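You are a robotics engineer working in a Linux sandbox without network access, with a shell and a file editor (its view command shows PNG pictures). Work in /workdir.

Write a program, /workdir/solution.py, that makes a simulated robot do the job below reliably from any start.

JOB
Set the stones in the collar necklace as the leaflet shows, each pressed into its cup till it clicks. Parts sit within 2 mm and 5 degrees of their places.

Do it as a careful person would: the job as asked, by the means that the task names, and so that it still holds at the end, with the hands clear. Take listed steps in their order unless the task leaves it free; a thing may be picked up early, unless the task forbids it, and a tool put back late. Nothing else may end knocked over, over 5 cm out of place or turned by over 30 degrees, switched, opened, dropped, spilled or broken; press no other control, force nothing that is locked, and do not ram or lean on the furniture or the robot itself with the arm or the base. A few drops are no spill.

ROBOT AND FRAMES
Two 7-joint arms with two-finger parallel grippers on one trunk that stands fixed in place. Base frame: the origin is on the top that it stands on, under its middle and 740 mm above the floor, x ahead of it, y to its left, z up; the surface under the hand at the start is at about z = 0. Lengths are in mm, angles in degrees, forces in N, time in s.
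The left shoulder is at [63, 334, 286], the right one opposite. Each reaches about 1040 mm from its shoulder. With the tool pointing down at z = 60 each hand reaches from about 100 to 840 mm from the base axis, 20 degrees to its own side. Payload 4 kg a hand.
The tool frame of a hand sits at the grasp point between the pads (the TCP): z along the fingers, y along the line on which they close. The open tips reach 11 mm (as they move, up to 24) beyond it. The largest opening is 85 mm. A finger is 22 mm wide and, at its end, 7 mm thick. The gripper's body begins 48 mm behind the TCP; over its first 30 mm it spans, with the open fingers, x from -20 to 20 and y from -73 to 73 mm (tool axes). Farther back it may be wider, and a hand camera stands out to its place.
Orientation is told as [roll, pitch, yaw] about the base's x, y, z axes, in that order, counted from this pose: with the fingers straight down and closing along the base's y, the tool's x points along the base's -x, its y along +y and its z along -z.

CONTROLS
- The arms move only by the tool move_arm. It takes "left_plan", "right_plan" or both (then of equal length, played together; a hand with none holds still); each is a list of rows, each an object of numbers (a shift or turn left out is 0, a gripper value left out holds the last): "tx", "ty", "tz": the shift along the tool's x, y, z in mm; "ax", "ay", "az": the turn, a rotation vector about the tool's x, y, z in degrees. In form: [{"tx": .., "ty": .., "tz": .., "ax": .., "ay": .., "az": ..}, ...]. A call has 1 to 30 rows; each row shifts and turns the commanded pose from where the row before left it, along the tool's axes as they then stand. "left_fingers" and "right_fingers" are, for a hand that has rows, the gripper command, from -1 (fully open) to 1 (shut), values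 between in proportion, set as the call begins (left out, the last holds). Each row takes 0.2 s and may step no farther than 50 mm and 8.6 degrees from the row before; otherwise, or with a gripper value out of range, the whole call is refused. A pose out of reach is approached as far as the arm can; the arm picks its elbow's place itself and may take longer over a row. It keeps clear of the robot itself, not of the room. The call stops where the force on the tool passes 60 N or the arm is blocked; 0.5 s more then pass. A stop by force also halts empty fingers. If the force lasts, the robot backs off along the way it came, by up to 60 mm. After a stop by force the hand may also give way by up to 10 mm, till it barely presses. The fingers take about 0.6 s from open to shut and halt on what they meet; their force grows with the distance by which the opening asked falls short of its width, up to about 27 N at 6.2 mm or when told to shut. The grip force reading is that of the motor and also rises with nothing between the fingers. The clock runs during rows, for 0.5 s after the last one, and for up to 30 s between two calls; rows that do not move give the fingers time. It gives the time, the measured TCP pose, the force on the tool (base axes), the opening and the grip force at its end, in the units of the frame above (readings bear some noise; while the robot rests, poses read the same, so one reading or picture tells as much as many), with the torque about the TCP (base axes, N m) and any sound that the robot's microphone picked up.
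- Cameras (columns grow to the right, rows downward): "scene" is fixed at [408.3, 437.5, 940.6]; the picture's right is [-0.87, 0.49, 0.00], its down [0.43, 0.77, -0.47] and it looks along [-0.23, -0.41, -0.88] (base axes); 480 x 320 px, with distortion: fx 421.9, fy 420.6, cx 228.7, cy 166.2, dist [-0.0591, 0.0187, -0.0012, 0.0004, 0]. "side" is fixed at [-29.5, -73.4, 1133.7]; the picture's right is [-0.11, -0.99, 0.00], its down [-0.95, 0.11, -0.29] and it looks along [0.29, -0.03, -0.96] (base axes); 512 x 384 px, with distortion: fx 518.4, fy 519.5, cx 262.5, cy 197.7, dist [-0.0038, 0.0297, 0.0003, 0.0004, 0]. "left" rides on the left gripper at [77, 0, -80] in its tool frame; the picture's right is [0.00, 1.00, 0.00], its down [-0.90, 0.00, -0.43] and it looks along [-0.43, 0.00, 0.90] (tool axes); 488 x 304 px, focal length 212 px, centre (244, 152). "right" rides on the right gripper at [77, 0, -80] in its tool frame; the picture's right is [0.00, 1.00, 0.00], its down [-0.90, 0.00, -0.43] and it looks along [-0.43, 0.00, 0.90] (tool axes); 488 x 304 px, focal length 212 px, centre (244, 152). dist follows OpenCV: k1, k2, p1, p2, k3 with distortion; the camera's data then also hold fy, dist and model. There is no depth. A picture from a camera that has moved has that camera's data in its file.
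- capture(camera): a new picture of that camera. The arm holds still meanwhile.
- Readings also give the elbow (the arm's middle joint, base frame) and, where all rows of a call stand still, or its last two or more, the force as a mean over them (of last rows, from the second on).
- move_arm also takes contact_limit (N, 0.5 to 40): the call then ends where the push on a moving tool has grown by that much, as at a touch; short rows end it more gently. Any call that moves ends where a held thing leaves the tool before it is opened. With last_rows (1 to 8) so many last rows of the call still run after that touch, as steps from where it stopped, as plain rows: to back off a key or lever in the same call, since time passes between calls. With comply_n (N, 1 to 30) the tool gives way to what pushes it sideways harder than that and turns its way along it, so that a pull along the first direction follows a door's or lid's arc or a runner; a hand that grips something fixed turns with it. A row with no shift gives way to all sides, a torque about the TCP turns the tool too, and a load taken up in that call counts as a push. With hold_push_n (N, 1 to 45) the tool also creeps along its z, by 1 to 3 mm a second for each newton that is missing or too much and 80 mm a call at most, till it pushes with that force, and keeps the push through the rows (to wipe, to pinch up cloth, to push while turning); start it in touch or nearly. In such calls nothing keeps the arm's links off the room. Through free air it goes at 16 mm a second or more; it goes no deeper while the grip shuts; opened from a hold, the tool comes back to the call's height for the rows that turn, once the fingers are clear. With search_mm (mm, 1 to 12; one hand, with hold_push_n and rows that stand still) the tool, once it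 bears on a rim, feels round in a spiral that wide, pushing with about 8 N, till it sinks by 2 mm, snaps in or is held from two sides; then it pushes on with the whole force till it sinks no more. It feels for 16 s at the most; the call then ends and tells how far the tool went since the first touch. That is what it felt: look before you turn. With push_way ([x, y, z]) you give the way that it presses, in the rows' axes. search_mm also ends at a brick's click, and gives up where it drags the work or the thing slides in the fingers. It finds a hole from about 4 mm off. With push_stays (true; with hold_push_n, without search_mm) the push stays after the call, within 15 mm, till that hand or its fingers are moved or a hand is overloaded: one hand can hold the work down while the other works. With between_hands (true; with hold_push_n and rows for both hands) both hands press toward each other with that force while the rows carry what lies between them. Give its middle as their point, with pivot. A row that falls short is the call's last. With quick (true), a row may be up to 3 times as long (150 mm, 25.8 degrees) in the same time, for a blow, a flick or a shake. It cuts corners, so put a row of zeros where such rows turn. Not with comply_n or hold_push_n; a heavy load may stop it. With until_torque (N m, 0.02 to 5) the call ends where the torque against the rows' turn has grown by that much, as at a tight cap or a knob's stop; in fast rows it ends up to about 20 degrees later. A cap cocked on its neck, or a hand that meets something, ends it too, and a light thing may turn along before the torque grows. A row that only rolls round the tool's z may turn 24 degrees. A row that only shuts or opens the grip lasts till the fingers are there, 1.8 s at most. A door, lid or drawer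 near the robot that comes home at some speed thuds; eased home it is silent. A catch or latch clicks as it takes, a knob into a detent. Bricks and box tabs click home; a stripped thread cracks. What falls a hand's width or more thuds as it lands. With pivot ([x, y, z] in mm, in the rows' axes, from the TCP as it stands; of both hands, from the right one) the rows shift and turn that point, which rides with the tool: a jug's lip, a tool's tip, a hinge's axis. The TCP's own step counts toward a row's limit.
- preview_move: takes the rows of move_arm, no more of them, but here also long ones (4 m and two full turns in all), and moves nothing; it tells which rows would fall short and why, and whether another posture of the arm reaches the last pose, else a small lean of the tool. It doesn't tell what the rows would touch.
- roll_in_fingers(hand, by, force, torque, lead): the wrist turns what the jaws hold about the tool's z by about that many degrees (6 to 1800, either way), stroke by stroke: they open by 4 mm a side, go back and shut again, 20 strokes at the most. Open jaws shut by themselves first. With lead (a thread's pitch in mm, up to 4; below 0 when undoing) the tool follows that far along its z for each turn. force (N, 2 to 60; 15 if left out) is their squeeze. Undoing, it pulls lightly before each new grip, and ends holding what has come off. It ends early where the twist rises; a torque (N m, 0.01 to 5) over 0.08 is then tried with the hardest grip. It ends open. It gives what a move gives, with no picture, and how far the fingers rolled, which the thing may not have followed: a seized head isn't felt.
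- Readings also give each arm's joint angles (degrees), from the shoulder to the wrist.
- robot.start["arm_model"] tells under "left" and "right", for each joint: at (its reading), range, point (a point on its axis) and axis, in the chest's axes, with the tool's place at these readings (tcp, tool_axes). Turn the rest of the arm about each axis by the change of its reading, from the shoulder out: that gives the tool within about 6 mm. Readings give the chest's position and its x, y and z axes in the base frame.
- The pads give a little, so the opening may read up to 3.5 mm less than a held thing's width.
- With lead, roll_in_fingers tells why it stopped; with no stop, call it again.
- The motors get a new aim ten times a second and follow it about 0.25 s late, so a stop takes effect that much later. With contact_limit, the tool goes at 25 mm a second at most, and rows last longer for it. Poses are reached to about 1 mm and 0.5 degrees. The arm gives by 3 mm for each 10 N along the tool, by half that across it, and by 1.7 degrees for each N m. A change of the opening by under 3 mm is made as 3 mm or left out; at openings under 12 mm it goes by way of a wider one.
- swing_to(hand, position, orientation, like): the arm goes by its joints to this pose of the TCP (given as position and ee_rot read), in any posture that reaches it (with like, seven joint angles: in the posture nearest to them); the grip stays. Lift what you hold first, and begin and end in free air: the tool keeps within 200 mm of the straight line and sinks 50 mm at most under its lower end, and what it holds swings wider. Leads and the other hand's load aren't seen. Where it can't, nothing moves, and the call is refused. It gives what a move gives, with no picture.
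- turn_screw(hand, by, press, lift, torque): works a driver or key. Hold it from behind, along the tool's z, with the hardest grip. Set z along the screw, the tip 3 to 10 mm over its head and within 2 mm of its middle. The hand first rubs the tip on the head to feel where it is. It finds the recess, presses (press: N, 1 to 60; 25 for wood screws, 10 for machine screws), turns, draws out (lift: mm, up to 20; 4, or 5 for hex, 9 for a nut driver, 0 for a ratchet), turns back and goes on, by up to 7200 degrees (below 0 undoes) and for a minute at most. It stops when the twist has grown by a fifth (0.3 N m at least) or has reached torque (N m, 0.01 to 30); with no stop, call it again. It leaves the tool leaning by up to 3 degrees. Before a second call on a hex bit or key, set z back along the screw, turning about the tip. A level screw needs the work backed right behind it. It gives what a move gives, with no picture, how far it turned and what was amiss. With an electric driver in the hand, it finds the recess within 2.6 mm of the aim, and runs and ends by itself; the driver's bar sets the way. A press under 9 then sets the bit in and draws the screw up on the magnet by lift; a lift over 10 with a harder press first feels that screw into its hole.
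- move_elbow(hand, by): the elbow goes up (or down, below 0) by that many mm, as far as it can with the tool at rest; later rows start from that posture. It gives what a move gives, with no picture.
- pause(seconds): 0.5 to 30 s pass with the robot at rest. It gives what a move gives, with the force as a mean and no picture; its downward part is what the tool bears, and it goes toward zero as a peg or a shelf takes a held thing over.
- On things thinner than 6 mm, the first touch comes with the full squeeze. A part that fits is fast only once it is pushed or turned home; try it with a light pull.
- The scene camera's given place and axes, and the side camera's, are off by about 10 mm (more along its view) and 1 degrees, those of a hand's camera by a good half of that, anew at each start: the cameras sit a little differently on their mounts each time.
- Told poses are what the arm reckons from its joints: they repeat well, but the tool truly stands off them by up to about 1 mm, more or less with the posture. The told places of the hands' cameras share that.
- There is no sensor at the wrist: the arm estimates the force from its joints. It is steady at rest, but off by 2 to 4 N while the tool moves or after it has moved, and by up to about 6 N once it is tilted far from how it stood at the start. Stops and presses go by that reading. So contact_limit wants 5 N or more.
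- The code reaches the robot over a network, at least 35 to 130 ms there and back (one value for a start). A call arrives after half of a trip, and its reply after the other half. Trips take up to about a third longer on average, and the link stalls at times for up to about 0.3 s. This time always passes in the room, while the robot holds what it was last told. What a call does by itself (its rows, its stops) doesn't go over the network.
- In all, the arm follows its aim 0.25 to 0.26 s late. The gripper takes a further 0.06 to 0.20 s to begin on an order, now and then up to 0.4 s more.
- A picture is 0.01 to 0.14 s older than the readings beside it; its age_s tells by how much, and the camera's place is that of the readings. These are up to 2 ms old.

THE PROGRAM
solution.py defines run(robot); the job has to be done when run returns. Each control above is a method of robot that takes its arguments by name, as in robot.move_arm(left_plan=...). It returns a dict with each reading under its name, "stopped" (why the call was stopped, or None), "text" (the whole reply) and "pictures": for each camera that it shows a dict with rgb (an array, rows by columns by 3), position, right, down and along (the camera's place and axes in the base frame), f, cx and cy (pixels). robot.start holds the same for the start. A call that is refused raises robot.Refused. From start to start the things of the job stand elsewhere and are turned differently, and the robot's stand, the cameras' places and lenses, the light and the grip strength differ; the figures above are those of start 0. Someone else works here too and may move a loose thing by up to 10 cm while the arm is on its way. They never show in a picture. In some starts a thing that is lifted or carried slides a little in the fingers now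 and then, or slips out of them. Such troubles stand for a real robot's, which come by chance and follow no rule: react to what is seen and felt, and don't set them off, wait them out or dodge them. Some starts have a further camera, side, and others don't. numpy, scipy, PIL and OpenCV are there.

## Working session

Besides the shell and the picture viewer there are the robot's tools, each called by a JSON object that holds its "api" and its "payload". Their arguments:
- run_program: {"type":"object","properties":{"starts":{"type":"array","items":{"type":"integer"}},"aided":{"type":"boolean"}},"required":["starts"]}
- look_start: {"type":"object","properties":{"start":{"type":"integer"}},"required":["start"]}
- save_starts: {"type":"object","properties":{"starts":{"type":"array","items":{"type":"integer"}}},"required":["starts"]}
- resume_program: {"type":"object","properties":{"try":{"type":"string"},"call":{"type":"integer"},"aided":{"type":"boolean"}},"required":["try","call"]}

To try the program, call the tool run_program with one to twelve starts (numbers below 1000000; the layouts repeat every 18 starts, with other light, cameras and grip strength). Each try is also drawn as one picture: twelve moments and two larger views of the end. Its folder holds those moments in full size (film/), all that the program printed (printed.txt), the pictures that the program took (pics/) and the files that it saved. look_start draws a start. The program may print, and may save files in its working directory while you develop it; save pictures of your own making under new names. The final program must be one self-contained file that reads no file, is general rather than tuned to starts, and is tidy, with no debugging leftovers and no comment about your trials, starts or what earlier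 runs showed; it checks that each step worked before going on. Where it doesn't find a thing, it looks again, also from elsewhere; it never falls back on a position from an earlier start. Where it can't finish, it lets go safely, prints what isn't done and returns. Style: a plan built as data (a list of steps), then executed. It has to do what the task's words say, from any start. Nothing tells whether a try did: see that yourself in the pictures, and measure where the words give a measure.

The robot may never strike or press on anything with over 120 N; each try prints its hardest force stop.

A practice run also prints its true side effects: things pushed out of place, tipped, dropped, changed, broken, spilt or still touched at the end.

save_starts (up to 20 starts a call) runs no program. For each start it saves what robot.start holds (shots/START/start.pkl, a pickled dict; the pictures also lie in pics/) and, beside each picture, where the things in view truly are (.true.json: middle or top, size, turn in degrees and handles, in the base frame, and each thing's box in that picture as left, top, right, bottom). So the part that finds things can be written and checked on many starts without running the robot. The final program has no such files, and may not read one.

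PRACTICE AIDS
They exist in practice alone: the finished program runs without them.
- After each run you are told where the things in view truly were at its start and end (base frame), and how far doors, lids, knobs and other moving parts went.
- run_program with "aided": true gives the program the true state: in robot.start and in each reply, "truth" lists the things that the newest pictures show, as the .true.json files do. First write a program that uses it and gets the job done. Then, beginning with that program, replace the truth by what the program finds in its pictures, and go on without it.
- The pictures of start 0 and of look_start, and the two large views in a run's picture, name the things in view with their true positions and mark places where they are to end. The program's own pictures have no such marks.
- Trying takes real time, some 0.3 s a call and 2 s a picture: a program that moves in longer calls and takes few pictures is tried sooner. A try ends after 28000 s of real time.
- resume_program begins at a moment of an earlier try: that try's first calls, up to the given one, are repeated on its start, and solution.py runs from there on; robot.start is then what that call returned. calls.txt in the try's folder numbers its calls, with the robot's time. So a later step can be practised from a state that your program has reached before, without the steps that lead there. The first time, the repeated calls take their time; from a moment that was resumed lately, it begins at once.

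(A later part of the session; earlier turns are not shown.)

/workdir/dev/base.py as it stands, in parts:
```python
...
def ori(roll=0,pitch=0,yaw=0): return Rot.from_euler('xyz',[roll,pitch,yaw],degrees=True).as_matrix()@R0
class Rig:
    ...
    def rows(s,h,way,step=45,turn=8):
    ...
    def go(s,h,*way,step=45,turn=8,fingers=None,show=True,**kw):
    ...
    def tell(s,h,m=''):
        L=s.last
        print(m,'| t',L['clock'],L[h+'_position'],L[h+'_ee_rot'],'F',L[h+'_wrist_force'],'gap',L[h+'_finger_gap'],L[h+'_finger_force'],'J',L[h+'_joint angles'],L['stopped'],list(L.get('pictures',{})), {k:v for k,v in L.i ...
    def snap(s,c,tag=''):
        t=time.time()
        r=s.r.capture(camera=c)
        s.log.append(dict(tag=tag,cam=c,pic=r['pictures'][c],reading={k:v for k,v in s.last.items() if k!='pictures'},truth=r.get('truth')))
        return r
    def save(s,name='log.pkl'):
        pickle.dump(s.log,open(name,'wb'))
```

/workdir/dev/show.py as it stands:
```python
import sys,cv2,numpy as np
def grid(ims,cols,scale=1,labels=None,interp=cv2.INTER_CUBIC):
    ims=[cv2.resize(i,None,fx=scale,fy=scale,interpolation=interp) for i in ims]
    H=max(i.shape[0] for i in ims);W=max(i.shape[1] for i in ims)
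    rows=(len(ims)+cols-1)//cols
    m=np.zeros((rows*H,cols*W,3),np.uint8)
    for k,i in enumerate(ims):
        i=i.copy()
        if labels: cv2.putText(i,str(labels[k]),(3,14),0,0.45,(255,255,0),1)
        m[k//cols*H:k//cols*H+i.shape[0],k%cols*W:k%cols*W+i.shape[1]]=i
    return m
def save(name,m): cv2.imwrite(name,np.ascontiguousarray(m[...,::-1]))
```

View /workdir/dev/a.png

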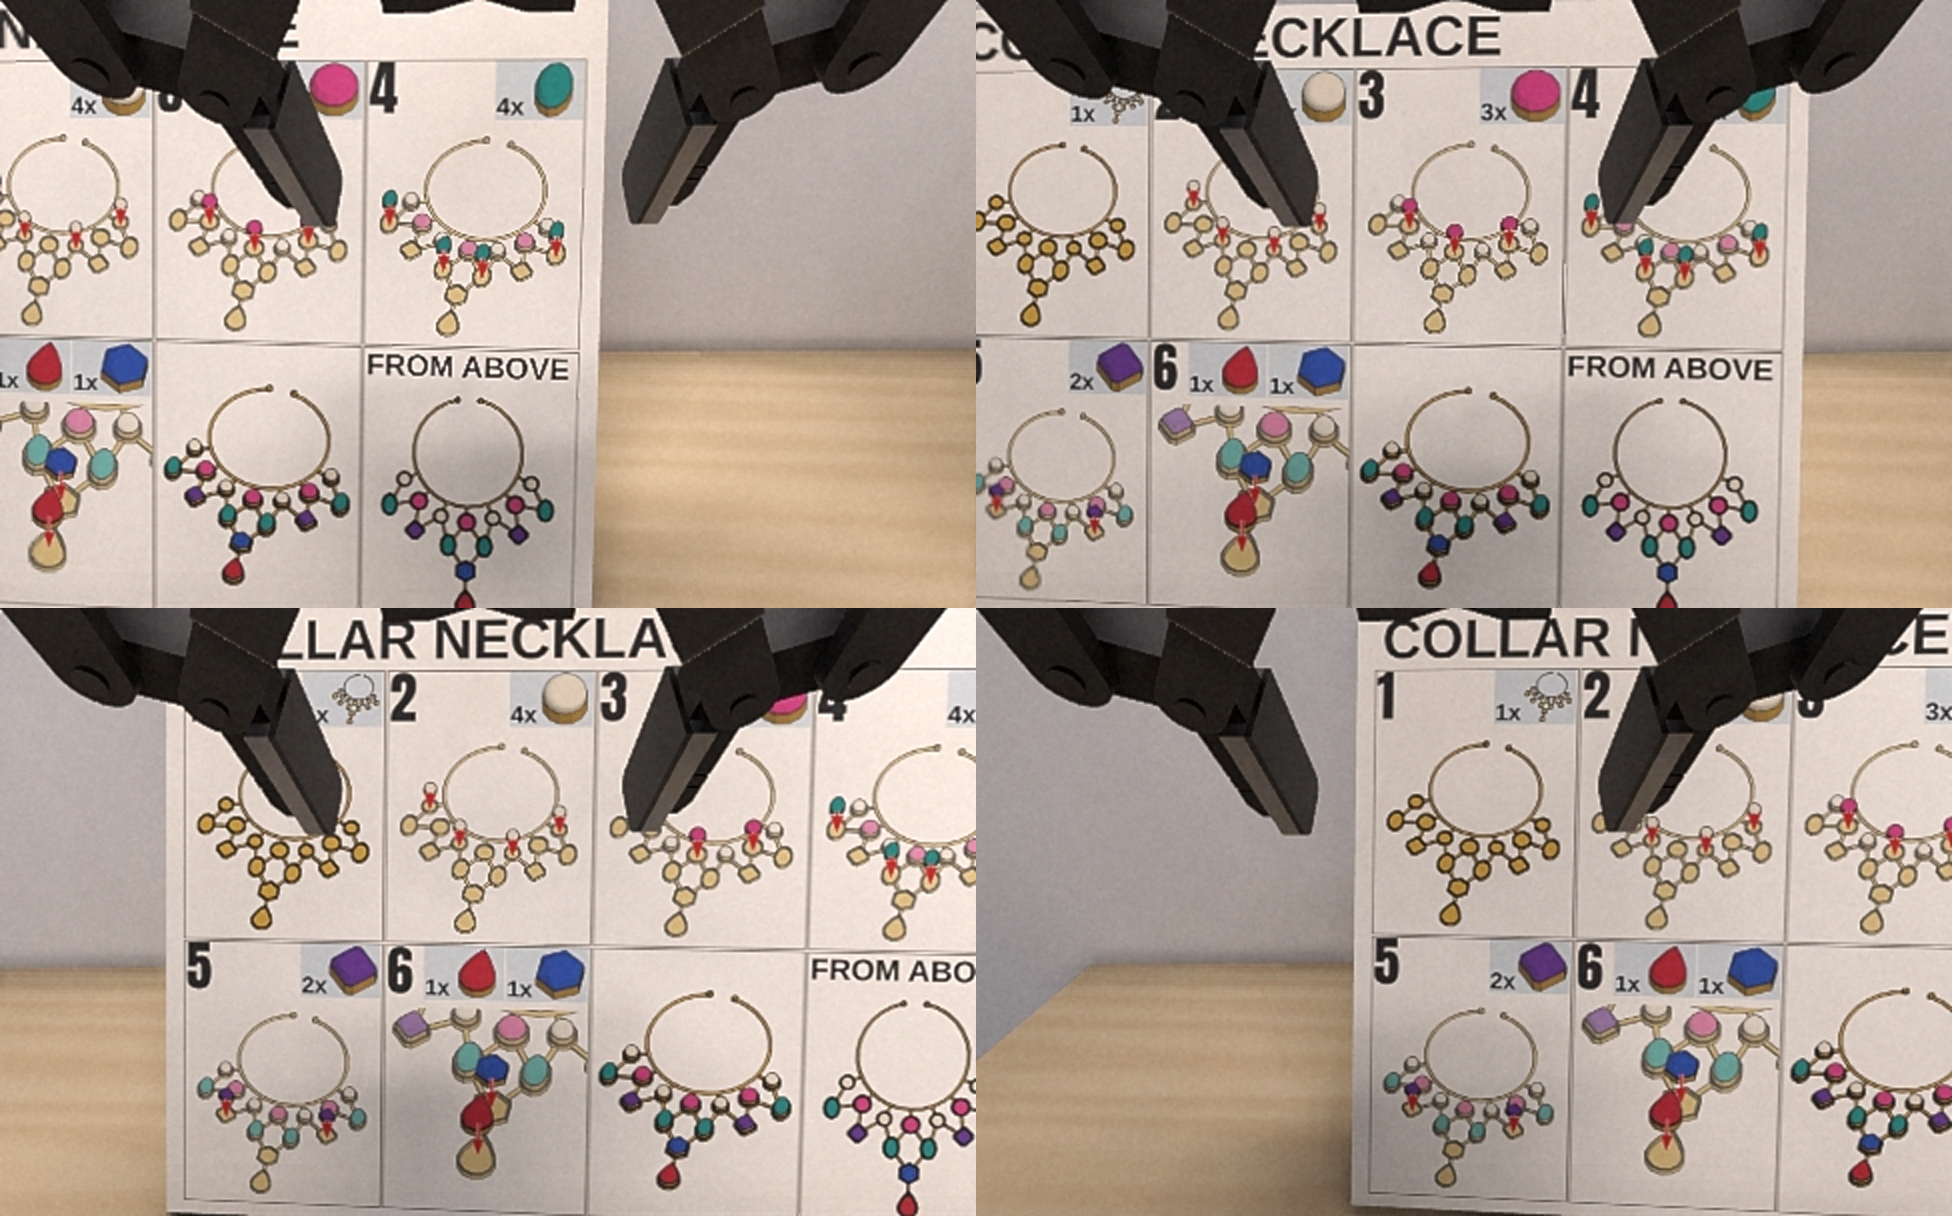

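View /workdir/dev/b.png

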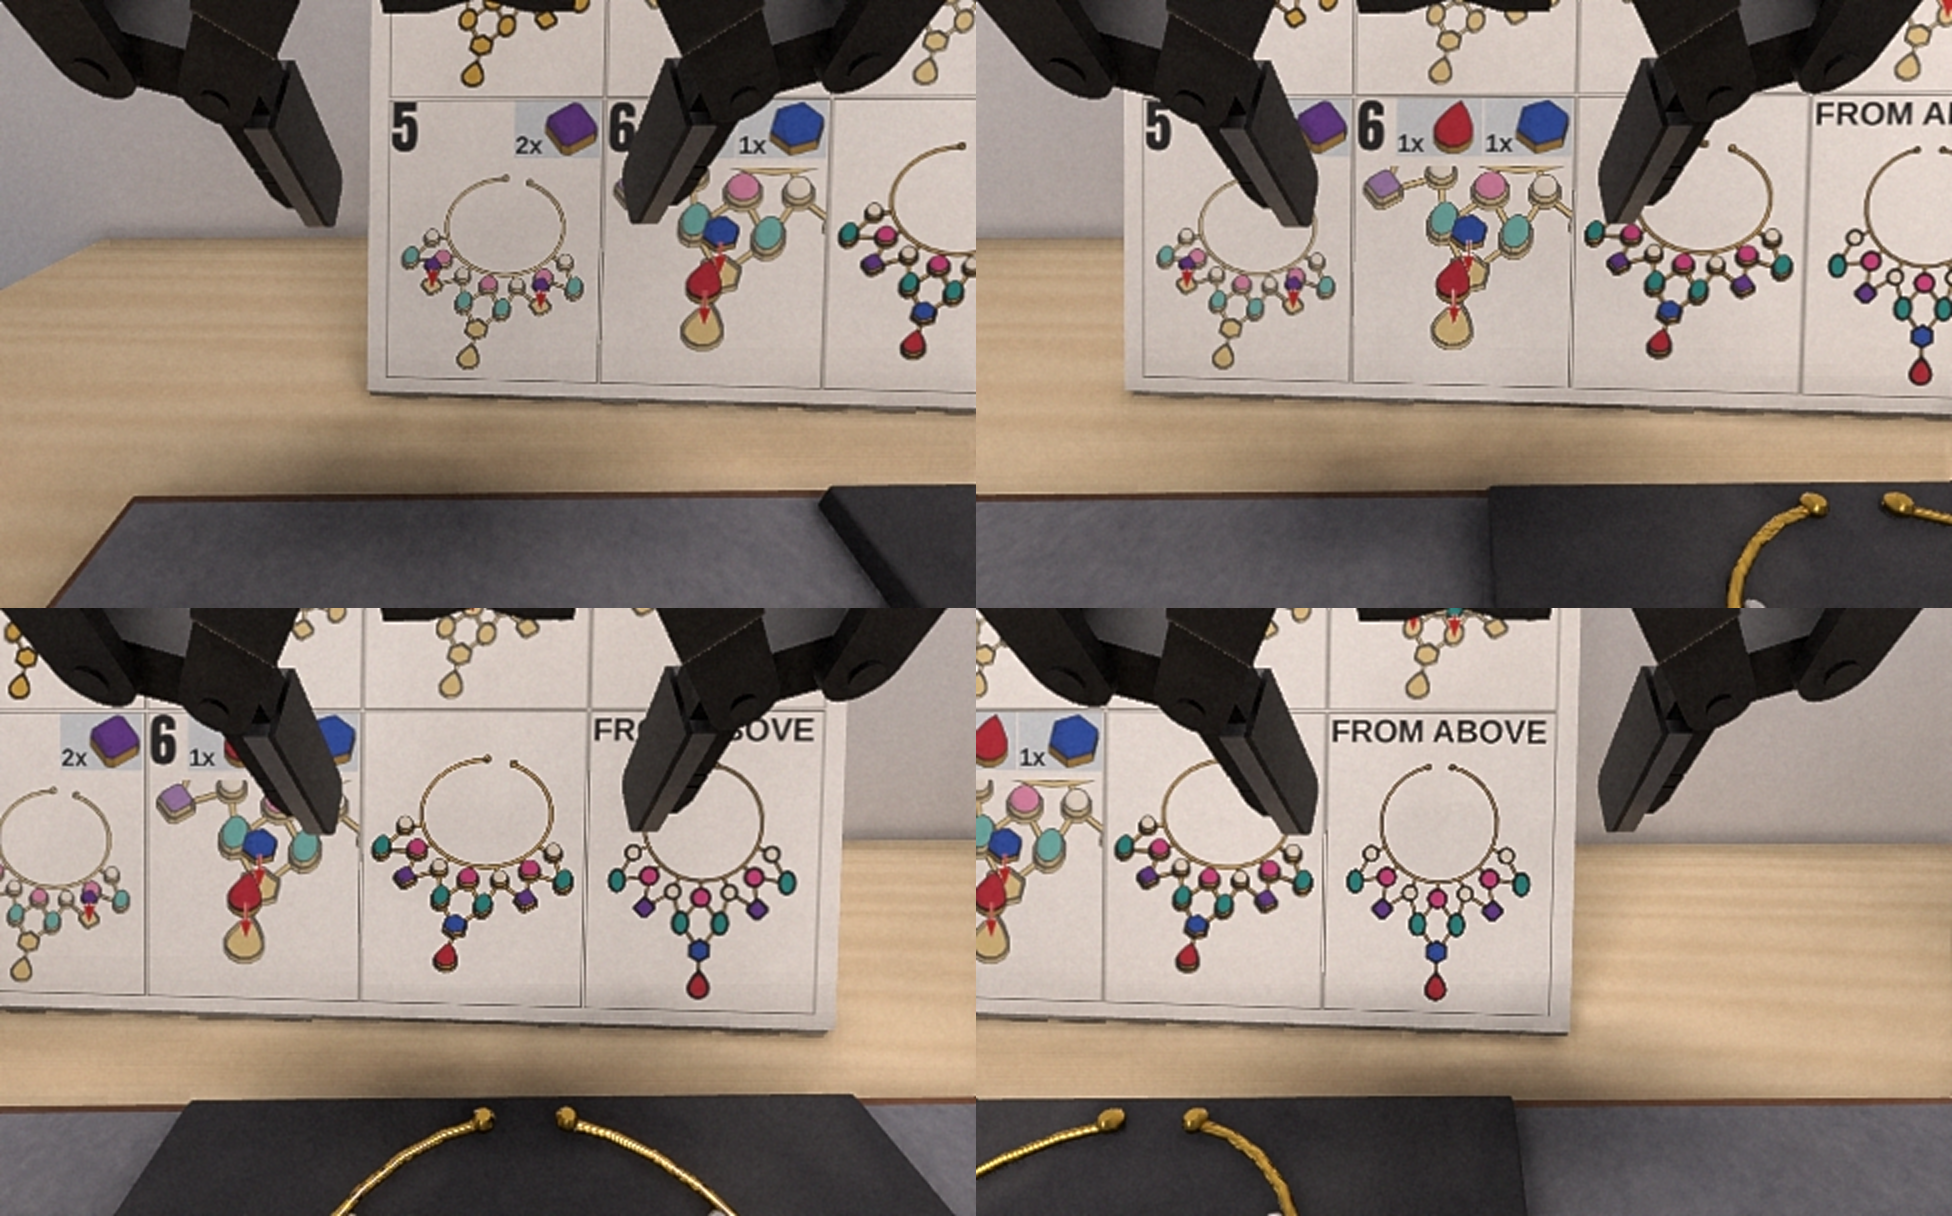

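View /workdir/dev/c.png

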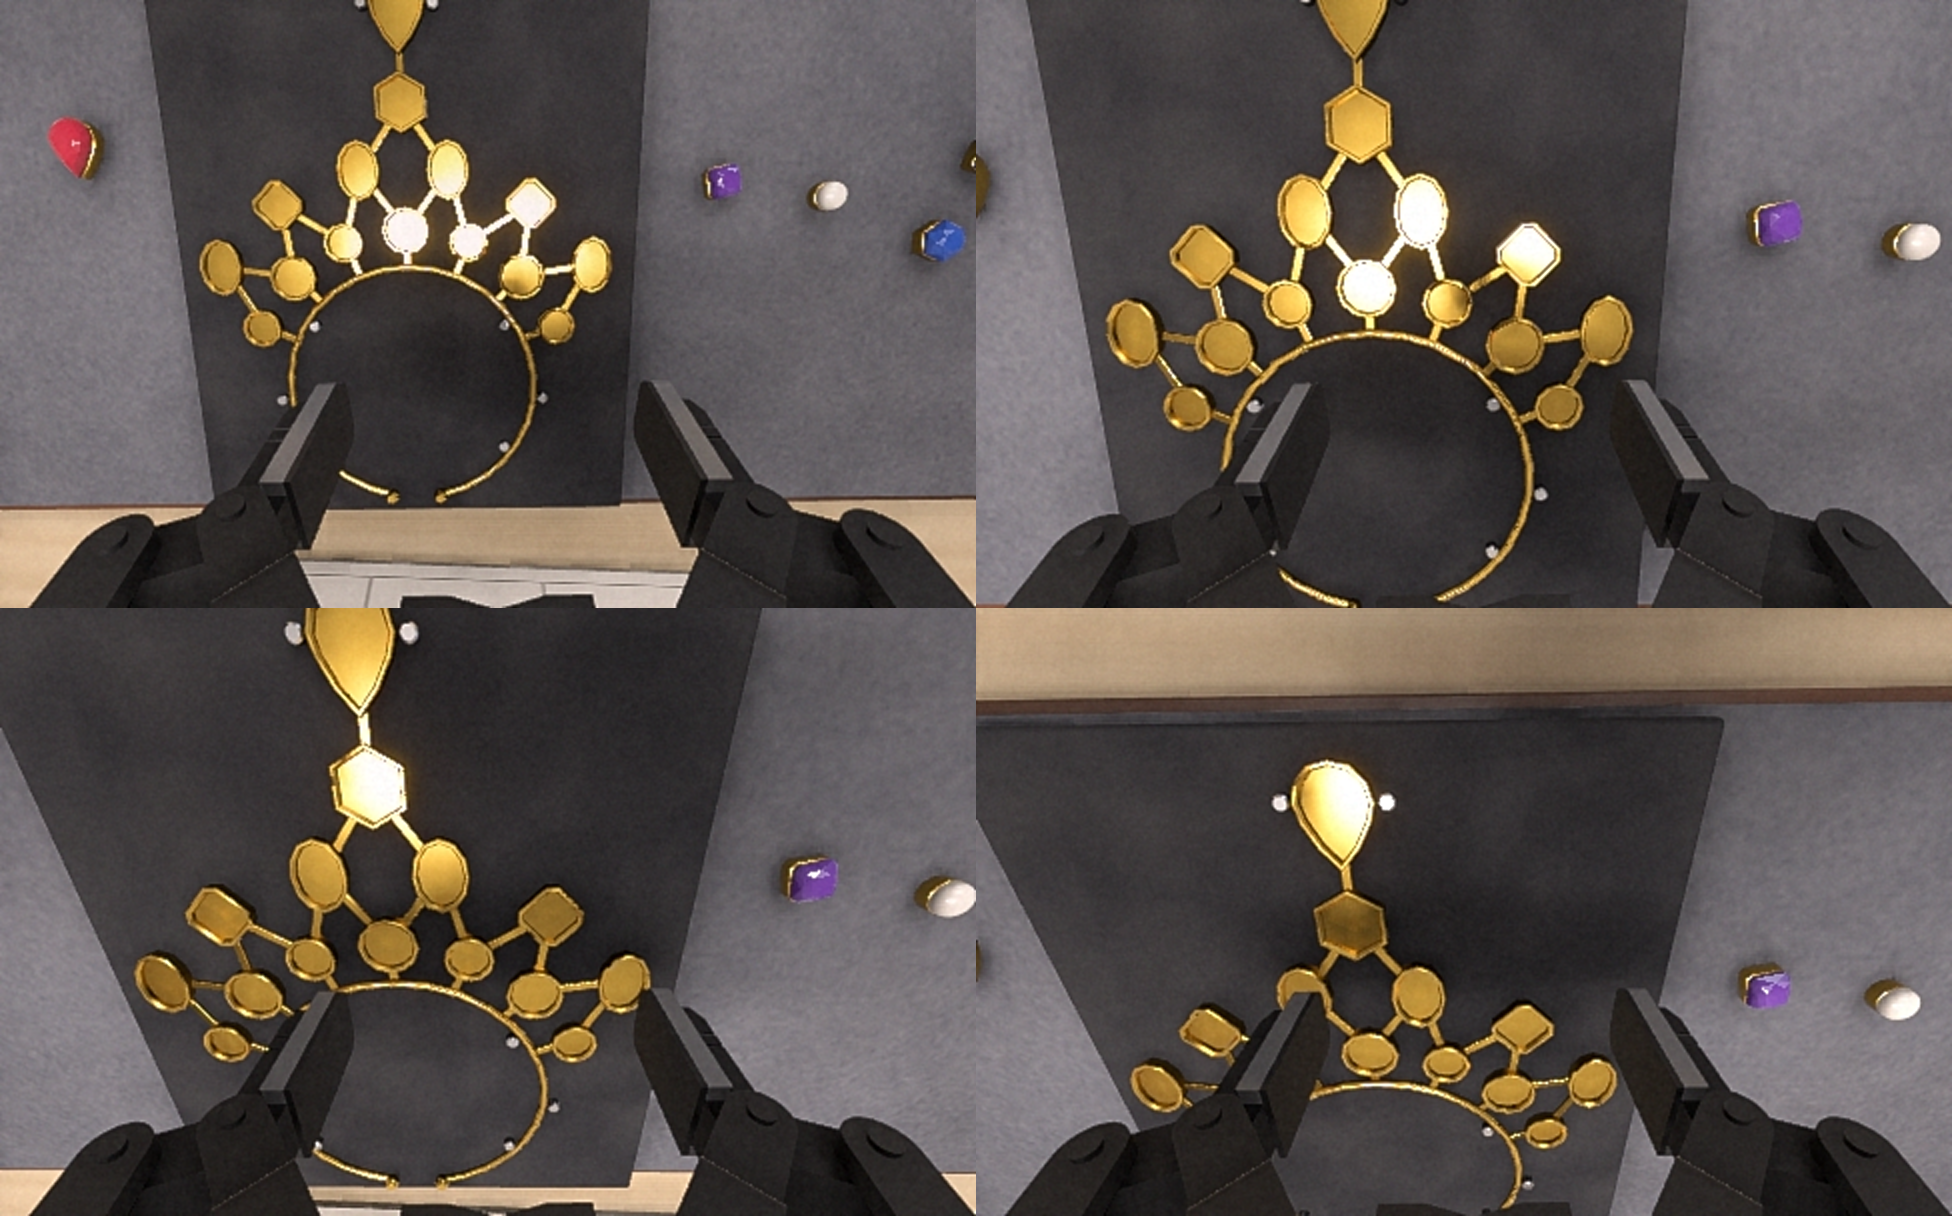

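View /workdir/runs/004_start0/film.png

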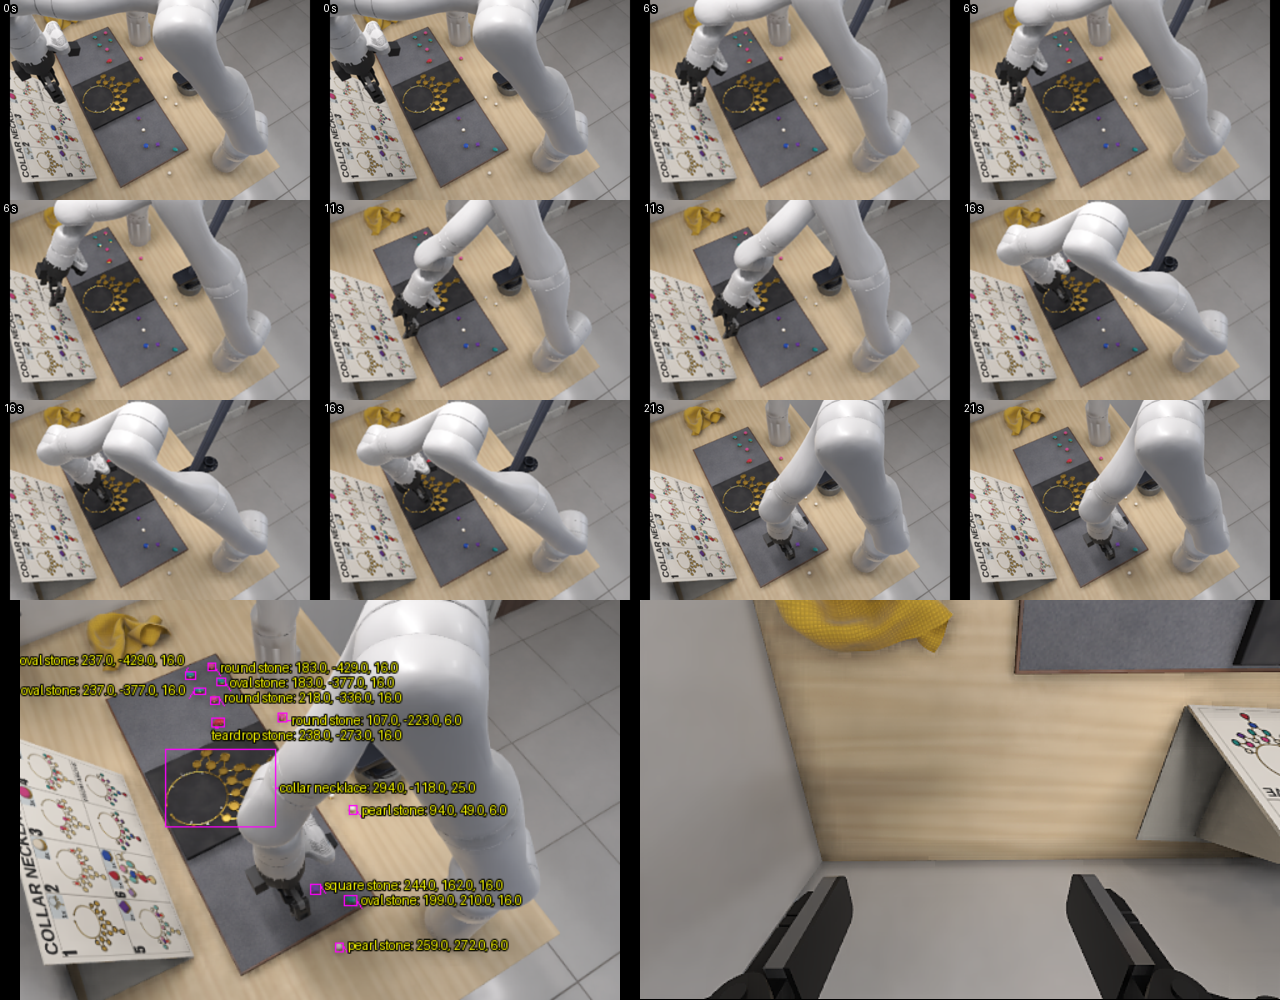

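```bash
cd /workdir; cat > dev/e2.py <<'E'
def run(robot):
    g=Rig(robot)
    h='left'
    g.go(h,([300,-100,200],ori()))
    print('--- small moves')
    for k in range(6):
        g.go(h,([300,-100,100],ori()))
    print('--- zero rows')
    for k in range(3):
        g.last=robot.move_arm(left_plan=[{}]); g.tell(h)
    print('--- 0.3 mm steps')
    for k in range(5):
        g.last=robot.move_arm(left_plan=[{'ty':0.3}]); g.tell(h)
    print('--- 5 mm steps')
    for k in range(4):
        g.last=robot.move_arm(left_plan=[{'tz':5}]); g.tell(h)
    print('--- 20 mm steps')
    for k in range(4):
        g.last=robot.move_arm(left_plan=[{'ty':20*(-1)**k}]); g.tell(h)
    g.last=robot.pause(seconds=1); g.tell(h)
    print(robot.preview_move(left_plan=g.rows(h,[([150,240,30],ori())],400,90)))
    print(robot.preview_move(left_plan=g.rows(h,[([13,-241,30],ori())],400,90))['text'])
    print(robot.preview_move(left_plan=g.rows(h,[([183,-429,40],ori())],400,90))['text'])
    C=np.array([270,-118,25.])
    for yaw in (0,-40,45,90,135,180,225,270):
        for pitch,d in ((25,170),(0,150),(25,130))[:3 if yaw%90==0 else 1]:
            R=ori(0,pitch,yaw)
            al=R@np.array([-.43,0,.9])
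            cam=C-al*d+R@np.array([-15,0,0])
            p=cam-R@np.array([77,0,-80])
            p[2]=max(p[2],62)
            g.go(h,(p,R),show=False); g.snap(h,'neck')
    g.go(h,([300,-100,150],ori(0,0,135)),([300,-100,150],ori(0,0,0)))
    g.go(h,([330,200,120],ori(0,0,0)))
    for f in (-1,-.5,0,.3,.5,.6,.7,1):
        g.last=robot.move_arm(left_plan=[{}],left_fingers=f); g.tell(h,f); g.snap(h,'fing')
    g.save()
E
cat dev/base.py dev/e2.py > solution.py
```

```text
(no output)
```

{"api": "run_program", "payload": {"starts": [0]}}

```text
start 0: the program ran to its end; ended at 65 s after 78 calls; force stops 0; side effects: none; picture: runs/005_start0/film.png
truly, at the start (base frame, mm): pearl stone middle [94.0, 49.0, 6.0], turned -49.0 degrees; round stone middle [107.0, -223.0, 6.0], turned 11.0 degrees; pearl stone middle [262.0, 86.0, 16.0], turned 54.0 degrees; round stone middle [218.0, -336.0, 16.0], turned 81.0 degrees; pearl stone middle [259.0, 272.0, 6.0], turned 171.0 degrees; round stone middle [183.0, -429.0, 16.0], turned -31.0 degrees; pearl stone middle [114.0, 2.0, 6.0], turned 76.0 degrees; oval stone middle [199.0, 210.0, 16.0], turned 41.0 degrees; square stone middle [244.0, 162.0, 16.0], turned -60.0 degrees; oval stone middle [237.0, -377.0, 16.0], turned -124.0 degrees; oval stone middle [237.0, -429.0, 16.0], turned -131.0 degrees; square stone middle [255.0, 34.0, 16.0], turned -123.0 degrees; oval stone middle [183.0, -377.0, 16.0], turned -145.0 degrees; hexagon stone middle [284.0, 145.0, 16.0], turned -83.0 degrees; teardrop stone middle [238.0, -273.0, 16.0], turned -88.0 degrees; necklace leaflet middle [575.0, -53.0, 133.0], turned -93.0 degrees
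truly, at the end (base frame, mm): pearl stone middle [94.0, 49.0, 6.0], turned -49.0 degrees; round stone middle [107.0, -223.0, 6.0], turned 11.0 degrees; pearl stone middle [262.0, 86.0, 16.0], turned 54.0 degrees; round stone middle [218.0, -336.0, 16.0], turned 81.0 degrees; pearl stone middle [259.0, 272.0, 6.0], turned 171.0 degrees; round stone middle [183.0, -429.0, 16.0], turned -31.0 degrees; pearl stone middle [114.0, 2.0, 6.0], turned 76.0 degrees; oval stone middle [199.0, 210.0, 16.0], turned 41.0 degrees; square stone middle [244.0, 162.0, 16.0], turned -60.0 degrees; oval stone middle [237.0, -377.0, 16.0], turned -124.0 degrees; oval stone middle [237.0, -429.0, 16.0], turned -131.0 degrees; square stone middle [255.0, 34.0, 16.0], turned -123.0 degrees; oval stone middle [183.0, -377.0, 16.0], turned -145.0 degrees; hexagon stone middle [284.0, 145.0, 16.0], turned -83.0 degrees; teardrop stone middle [238.0, -273.0, 16.0], turned -88.0 degrees; collar necklace middle [294.0, -118.0, 25.0], turned -90.0 degrees
s; no clear posture reaches the last pose from here; it does with the tool turned by [0.0, 30.0, 0.0] degrees about the base axes)', 'left hand would fall short': 'row 1 (row 1: joint 4 at its end (1 is at the shoulder); short by 111.0 mm and 0.0 degrees; no clear posture reaches the last pose from here; it does with the tool turned by [0.0, 30.0, 0.0] degrees about the base axes)', 'pictures': {}}
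left hand would fall short: row 1 (row 1: the arm would meet the robot's body; short by 82.0 mm and 0.0 degrees; no clear posture reaches the last pose from here; it does with the tool turned by [-30.0, 0.0, 0.0] degrees about the base axes)
left hand would fall short: row 1 (row 1: the arm would meet the other arm; short by 113.0 mm and 0.0 degrees; no clear posture reaches the last pose from here)
go [ 300 -100  150] n=35 rt=8.4 | t 54.9 [301.2, -99.3, 149.5] [0.4, 0.0, 65.8] F [-0.6, 0.4, -0.6] gap 85.2 0.0 J [28.6, 87.7, -117.4, 89.1, -92.6, -117.4, 175.2] None [] {}
go [ 300 -100  150] n=35 rt=1.6 | t 55.7 [300.1, -98.7, 149.7] [0.3, -0.1, 65.3] F [-0.6, -0.9, -0.6] gap 85.2 0.1 J [28.6, 87.6, -117.3, 89.3, -92.7, -117.4, 175.5] None [] {}
go [330 200 120] n=9 rt=1.1 | t 56.5 [299.6, -94.4, 149.8] [-0.2, 0.0, 64.8] F [-0.1, 0.2, 0.2] gap 85.2 0.1 J [28.1, 87.5, -117.3, 90.7, -92.9, -117.3, 175.1] None [] {}
-1 | t 57.2 [299.5, -94.5, 149.9] [-0.2, 0.0, 64.8] F [-0.2, 0.2, 0.1] gap 85.2 0.0 J [28.1, 87.5, -117.3, 90.7, -92.9, -117.3, 175.1] None [] {}
-0.5 | t 58.4 [299.5, -94.5, 149.8] [-0.2, 0.0, 64.8] F [-0.2, 0.1, 0.2] gap 64.4 0.0 J [28.1, 87.5, -117.3, 90.7, -92.9, -117.3, 175.1] None [] {}
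0 | t 59.4 [299.5, -94.5, 149.8] [-0.2, 0.0, 64.8] F [-0.2, 0.2, 0.4] gap 42.4 0.2 J [28.1, 87.5, -117.3, 90.7, -92.9, -117.3, 175.1] None [] {}
0.3 | t 60.4 [299.5, -94.5, 149.8] [-0.2, 0.0, 64.8] F [-0.2, 0.0, 0.2] gap 30.4 0.1 J [28.1, 87.5, -117.3, 90.7, -92.9, -117.3, 175.1] None [] {}
0.5 | t 61.4 [299.5, -94.5, 149.8] [-0.2, 0.0, 64.8] F [-0.4, 0.0, 0.1] gap 21.2 0.1 J [28.1, 87.5, -117.3, 90.7, -92.9, -117.3, 175.1] None [] {}
0.6 | t 62.4 [299.5, -94.5, 149.8] [-0.2, 0.0, 64.8] F [-0.2, 0.1, 0.2] gap 17.2 0.0 J [28.1, 87.5, -117.3, 90.7, -92.9, -117.3, 175.1] None [] {}
0.7 | t 63.4 [299.5, -94.5, 149.8] [-0.2, 0.0, 64.8] F [-0.2, 0.1, 0.2] gap 12.3 0.0 J [28.1, 87.5, -117.3, 90.7, -92.9, -117.3, 175.1] None [] {}
1 | t 64.5 [299.5, -94.5, 149.7] [-0.2, 0.0, 64.8] F [-0.4, 0.2, 0.3] gap 0.0 20.1 J [28.1, 87.5, -117.3, 90.7, -92.9, -117.3, 175.1] None [] {}
```

```bash
cd /workdir; head -32 runs/005_start0/printed.txt | cut -c1-420; python3 -c "
import sys; sys.path.insert(0,'dev')
from show import *; import pickle
L=pickle.load(open('runs/005_start0/log.pkl','rb'))
for l in L[:16]: print(l['reading']['left_position'],l['reading']['left_ee_rot'],l['reading']['left_joint angles'])
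save('dev/a.png',grid([l['pic']['rgb'] for l in L],4,0.8))
"
```

```text
go [ 300 -100  200] n=6 rt=2.3 | t 1.8 [299.9, -100.0, 199.7] [0.2, -0.1, -0.1] F [-1.1, -0.3, 0.3] gap 85.2 0.0 J [57.6, 30.4, -5.0, 86.2, 3.0, 63.7, 116.8] None [] {}
--- small moves
go [ 300 -100  100] n=3 rt=1.5 | t 2.9 [300.3, -100.8, 100.5] [0.1, 0.0, -0.1] F [-0.7, 0.2, 0.2] gap 85.2 0.0 J [57.1, 38.1, -5.7, 93.5, 4.7, 48.7, 115.4] None [] {}
go [ 300 -100  100] n=1 rt=0.8 | t 3.7 [299.7, -99.4, 100.6] [-0.3, 0.2, 0.2] F [-0.2, -0.4, -0.3] gap 85.2 0.1 J [56.7, 37.8, -5.9, 94.1, 4.4, 48.1, 115.4] None [] {}
go [ 300 -100  100] n=1 rt=0.9 | t 4.4 [299.6, -100.0, 99.5] [0.2, -0.1, 0.3] F [0.3, -0.5, -1.4] gap 85.2 0.1 J [57.3, 38.1, -5.5, 93.7, 4.8, 48.5, 114.9] None [] {}
go [ 300 -100  100] n=1 rt=1.0 | t 5.2 [300.6, -100.1, 100.2] [-0.3, 0.2, -0.3] F [-1.5, 0.6, 0.4] gap 85.2 0.0 J [56.6, 38.0, -6.0, 93.9, 4.6, 48.2, 115.9] None [] {}
go [ 300 -100  100] n=1 rt=1.6 | t 6.0 [299.7, -99.7, 100.1] [0.1, -0.1, -0.2] F [-0.4, 0.5, 0.4] gap 85.2 0.0 J [58.1, 38.0, -4.2, 93.8, 3.6, 48.5, 116.4] None [] {}
go [ 300 -100  100] n=1 rt=1.0 | t 6.8 [299.8, -99.8, 100.2] [0.1, -0.1, 0.2] F [-0.6, -0.8, 0.6] gap 85.2 0.0 J [58.2, 37.9, -4.1, 93.8, 3.6, 48.5, 116.0] None [] {}
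--- zero rows
 | t 7.5 [299.8, -99.7, 100.2] [0.1, -0.1, 0.2] F [-0.7, -0.6, 0.7] gap 85.2 0.1 J [58.1, 37.9, -4.1, 93.8, 3.6, 48.5, 116.0] None [] {}
 | t 8.3 [299.8, -99.7, 100.2] [0.1, -0.1, 0.3] F [-0.6, -0.6, 0.5] gap 85.2 0.1 J [58.1, 37.9, -4.1, 93.8, 3.6, 48.5, 116.0] None [] {}
 | t 9.0 [299.8, -99.7, 100.2] [0.1, -0.1, 0.2] F [-0.8, -0.6, 0.6] gap 85.2 0.1 J [58.1, 37.9, -4.1, 93.8, 3.6, 48.5, 116.0] None [] {}
--- 0.3 mm steps
 | t 9.8 [299.8, -99.7, 100.2] [0.1, -0.1, 0.3] F [-0.8, -0.6, 0.6] gap 85.2 0.0 J [58.1, 37.9, -4.1, 93.8, 3.6, 48.5, 116.0] None [] {}
 | t 10.5 [299.8, -99.7, 100.2] [0.1, -0.1, 0.2] F [-0.7, -0.7, 0.6] gap 85.2 0.1 J [58.1, 37.9, -4.1, 93.8, 3.6, 48.5, 116.0] None [] {}
 | t 11.3 [299.8, -99.7, 100.2] [0.1, -0.1, 0.2] F [-0.8, -0.6, 0.6] gap 85.2 0.1 J [58.1, 37.9, -4.1, 93.8, 3.6, 48.5, 116.0] None [] {}
 | t 12.0 [300.5, -98.9, 100.0] [0.1, -0.1, 0.3] F [0.5, -1.0, 0.3] gap 85.2 0.0 J [58.0, 37.9, -4.2, 93.9, 3.6, 48.4, 116.1] None [] {}
 | t 12.8 [300.5, -99.0, 100.1] [0.1, -0.1, 0.2] F [0.6, -1.0, 0.3] gap 85.2 0.0 J [58.0, 37.9, -4.1, 93.9, 3.6, 48.4, 116.1] None [] {}
--- 5 mm steps
 | t 13.5 [300.3, -98.8, 94.7] [0.2, -0.1, 0.2] F [0.0, -0.8, -0.2] gap 85.2 0.1 J [58.0, 38.4, -4.2, 94.1, 3.7, 47.7, 116.0] None [] {}
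 | t 14.3 [300.2, -99.4, 89.9] [0.1, -0.1, 0.2] F [-0.2, 0.1, -0.1] gap 85.2 0.1 J [58.0, 38.8, -4.2, 94.3, 3.8, 47.0, 115.9] None [] {}
 | t 15.0 [299.9, -98.9, 84.3] [0.2, -0.1, 0.2] F [0.3, -0.6, 1.2] gap 85.2 0.1 J [58.0, 39.4, -4.2, 94.6, 3.9, 46.3, 115.8] None [] {}
 | t 15.8 [300.0, -99.1, 79.8] [0.1, -0.1, 0.2] F [-0.1, -0.1, 0.7] gap 85.2 0.0 J [58.0, 39.8, -4.2, 94.9, 4.0, 45.6, 115.7] None [] {}
--- 20 mm steps
 | t 16.7 [300.2, -78.6, 79.7] [0.1, -0.1, 0.3] F [-0.7, -0.4, 0.4] gap 85.2 0.1 J [56.4, 38.1, -4.6, 98.6, 4.3, 43.5, 116.5] None [] {}
 | t 17.4 [300.1, -98.2, 79.1] [0.3, -0.1, 0.2] F [-0.2, -0.5, -0.7] gap 85.2 0.1 J [57.7, 39.9, -4.7, 94.9, 4.5, 45.6, 115.3] None [] {}
 | t 18.2 [300.1, -79.3, 79.3] [0.1, -0.1, 0.2] F [-0.4, 1.0, 0.1] gap 85.2 0.2 J [56.2, 38.2, -5.1, 98.6, 4.8, 43.4, 116.1] None [] {}
 | t 18.9 [300.0, -98.9, 79.9] [0.2, -0.1, 0.3] F [0.1, -0.6, -0.6] gap 85.2 0.0 J [57.4, 39.9, -5.2, 94.7, 4.9, 45.8, 114.9] None [] {}
 | t 20.6 [300.1, -98.8, 79.9] [0.1, -0.1, 0.3] F [0.2, -0.4, -0.4] gap 85.2 0.0 J [57.4, 39.8, -5.2, 94.9, 4.9, 45.6, 115.0] None [] {}
{'stopped': None, 'text': 'left hand would fall short: row 1 (row 1: joint 4 at its end (1 is at the shoulder); short by 111.0 mm and 0.0 degrees; no clear posture reaches the last pose from here; it does with the tool turned by [0.0, 30.0, 0.0] degrees about the base axes)', 'left hand would fall short': 'row 1 (row 1: joint 4 at its end (1 is at the shoulder); short by 111.0 mm and 0.0 degrees; no clear posture rea
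left hand would fall short: row 1 (row 1: the arm would meet the robot's body; short by 82.0 mm and 0.0 degrees; no clear posture reaches the last pose from here; it does with the tool turned by [-30.0, 0.0, 0.0] degrees about the base axes)
left hand would fall short: row 1 (row 1: the arm would meet the other arm; short by 113.0 mm and 0.0 degrees; no clear posture reaches the last pose from here)
[318.7, -117.4, 83.1] [-0.3, 25.1, -0.4] [41.3, 53.8, -15.0, 71.6, -8.0, 71.5, 131.9]
[296.8, -118.8, 79.9] [-0.1, 0.0, 0.2] [58.8, 41.3, -5.3, 91.6, 4.7, 47.2, 113.9]
[318.3, -118.4, 63.2] [0.2, 24.8, -0.1] [41.8, 55.5, -14.7, 71.9, -7.6, 69.5, 131.9]
[306.9, -148.8, 82.3] [0.1, 25.2, -39.9] [51.4, 63.6, -19.2, 50.0, 7.3, 91.4, 154.7]
[303.5, -83.4, 83.1] [0.2, 25.0, 45.1] [35.7, 40.7, -11.9, 101.3, -26.3, 41.9, 110.3]
[269.4, -69.8, 82.7] [-0.4, 25.1, 90.1] [38.2, 31.8, -18.7, 125.4, -52.9, 6.2, 89.2]
[270.8, -90.8, 80.2] [0.3, 0.2, 89.6] [79.9, 39.1, 25.9, 100.2, -23.0, 46.0, 47.6]
[269.7, -69.6, 62.1] [-0.1, 25.0, 90.1] [33.7, 36.4, -24.9, 125.6, -53.9, 0.7, 92.1]
[235.6, -84.1, 83.3] [0.1, 25.1, 135.3] [51.7, 34.2, -32.3, 126.3, -90.0, -30.0, 65.2]
[221.9, -117.5, 82.3] [-0.3, 24.9, 179.9] [66.0, 43.0, -30.4, 104.0, -121.0, -55.7, 47.7]
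[242.1, -119.1, 81.2] [-0.1, 0.1, 179.8] [41.0, 48.1, -45.4, 95.4, -139.2, -54.5, 78.3]
[222.5, -117.4, 61.7] [0.4, 24.9, -179.6] [67.2, 44.8, -28.4, 105.2, -118.6, -52.9, 44.3]
[235.7, -152.5, 82.6] [-0.1, 25.0, -135.2] [69.7, 53.9, -23.7, 74.6, -141.6, -77.0, 31.4]
[270.1, -166.0, 83.2] [0.3, 25.2, -89.8] [64.6, 63.6, -19.5, 50.1, -157.1, -93.7, 8.7]
[269.7, -145.4, 80.9] [0.0, -0.4, -90.1] [49.4, 45.9, -28.5, 88.6, -154.4, -51.8, 3.7]
[269.8, -165.9, 61.0] [0.1, 25.1, -89.9] [63.2, 65.6, -23.2, 51.0, -153.9, -91.9, 6.7]
```

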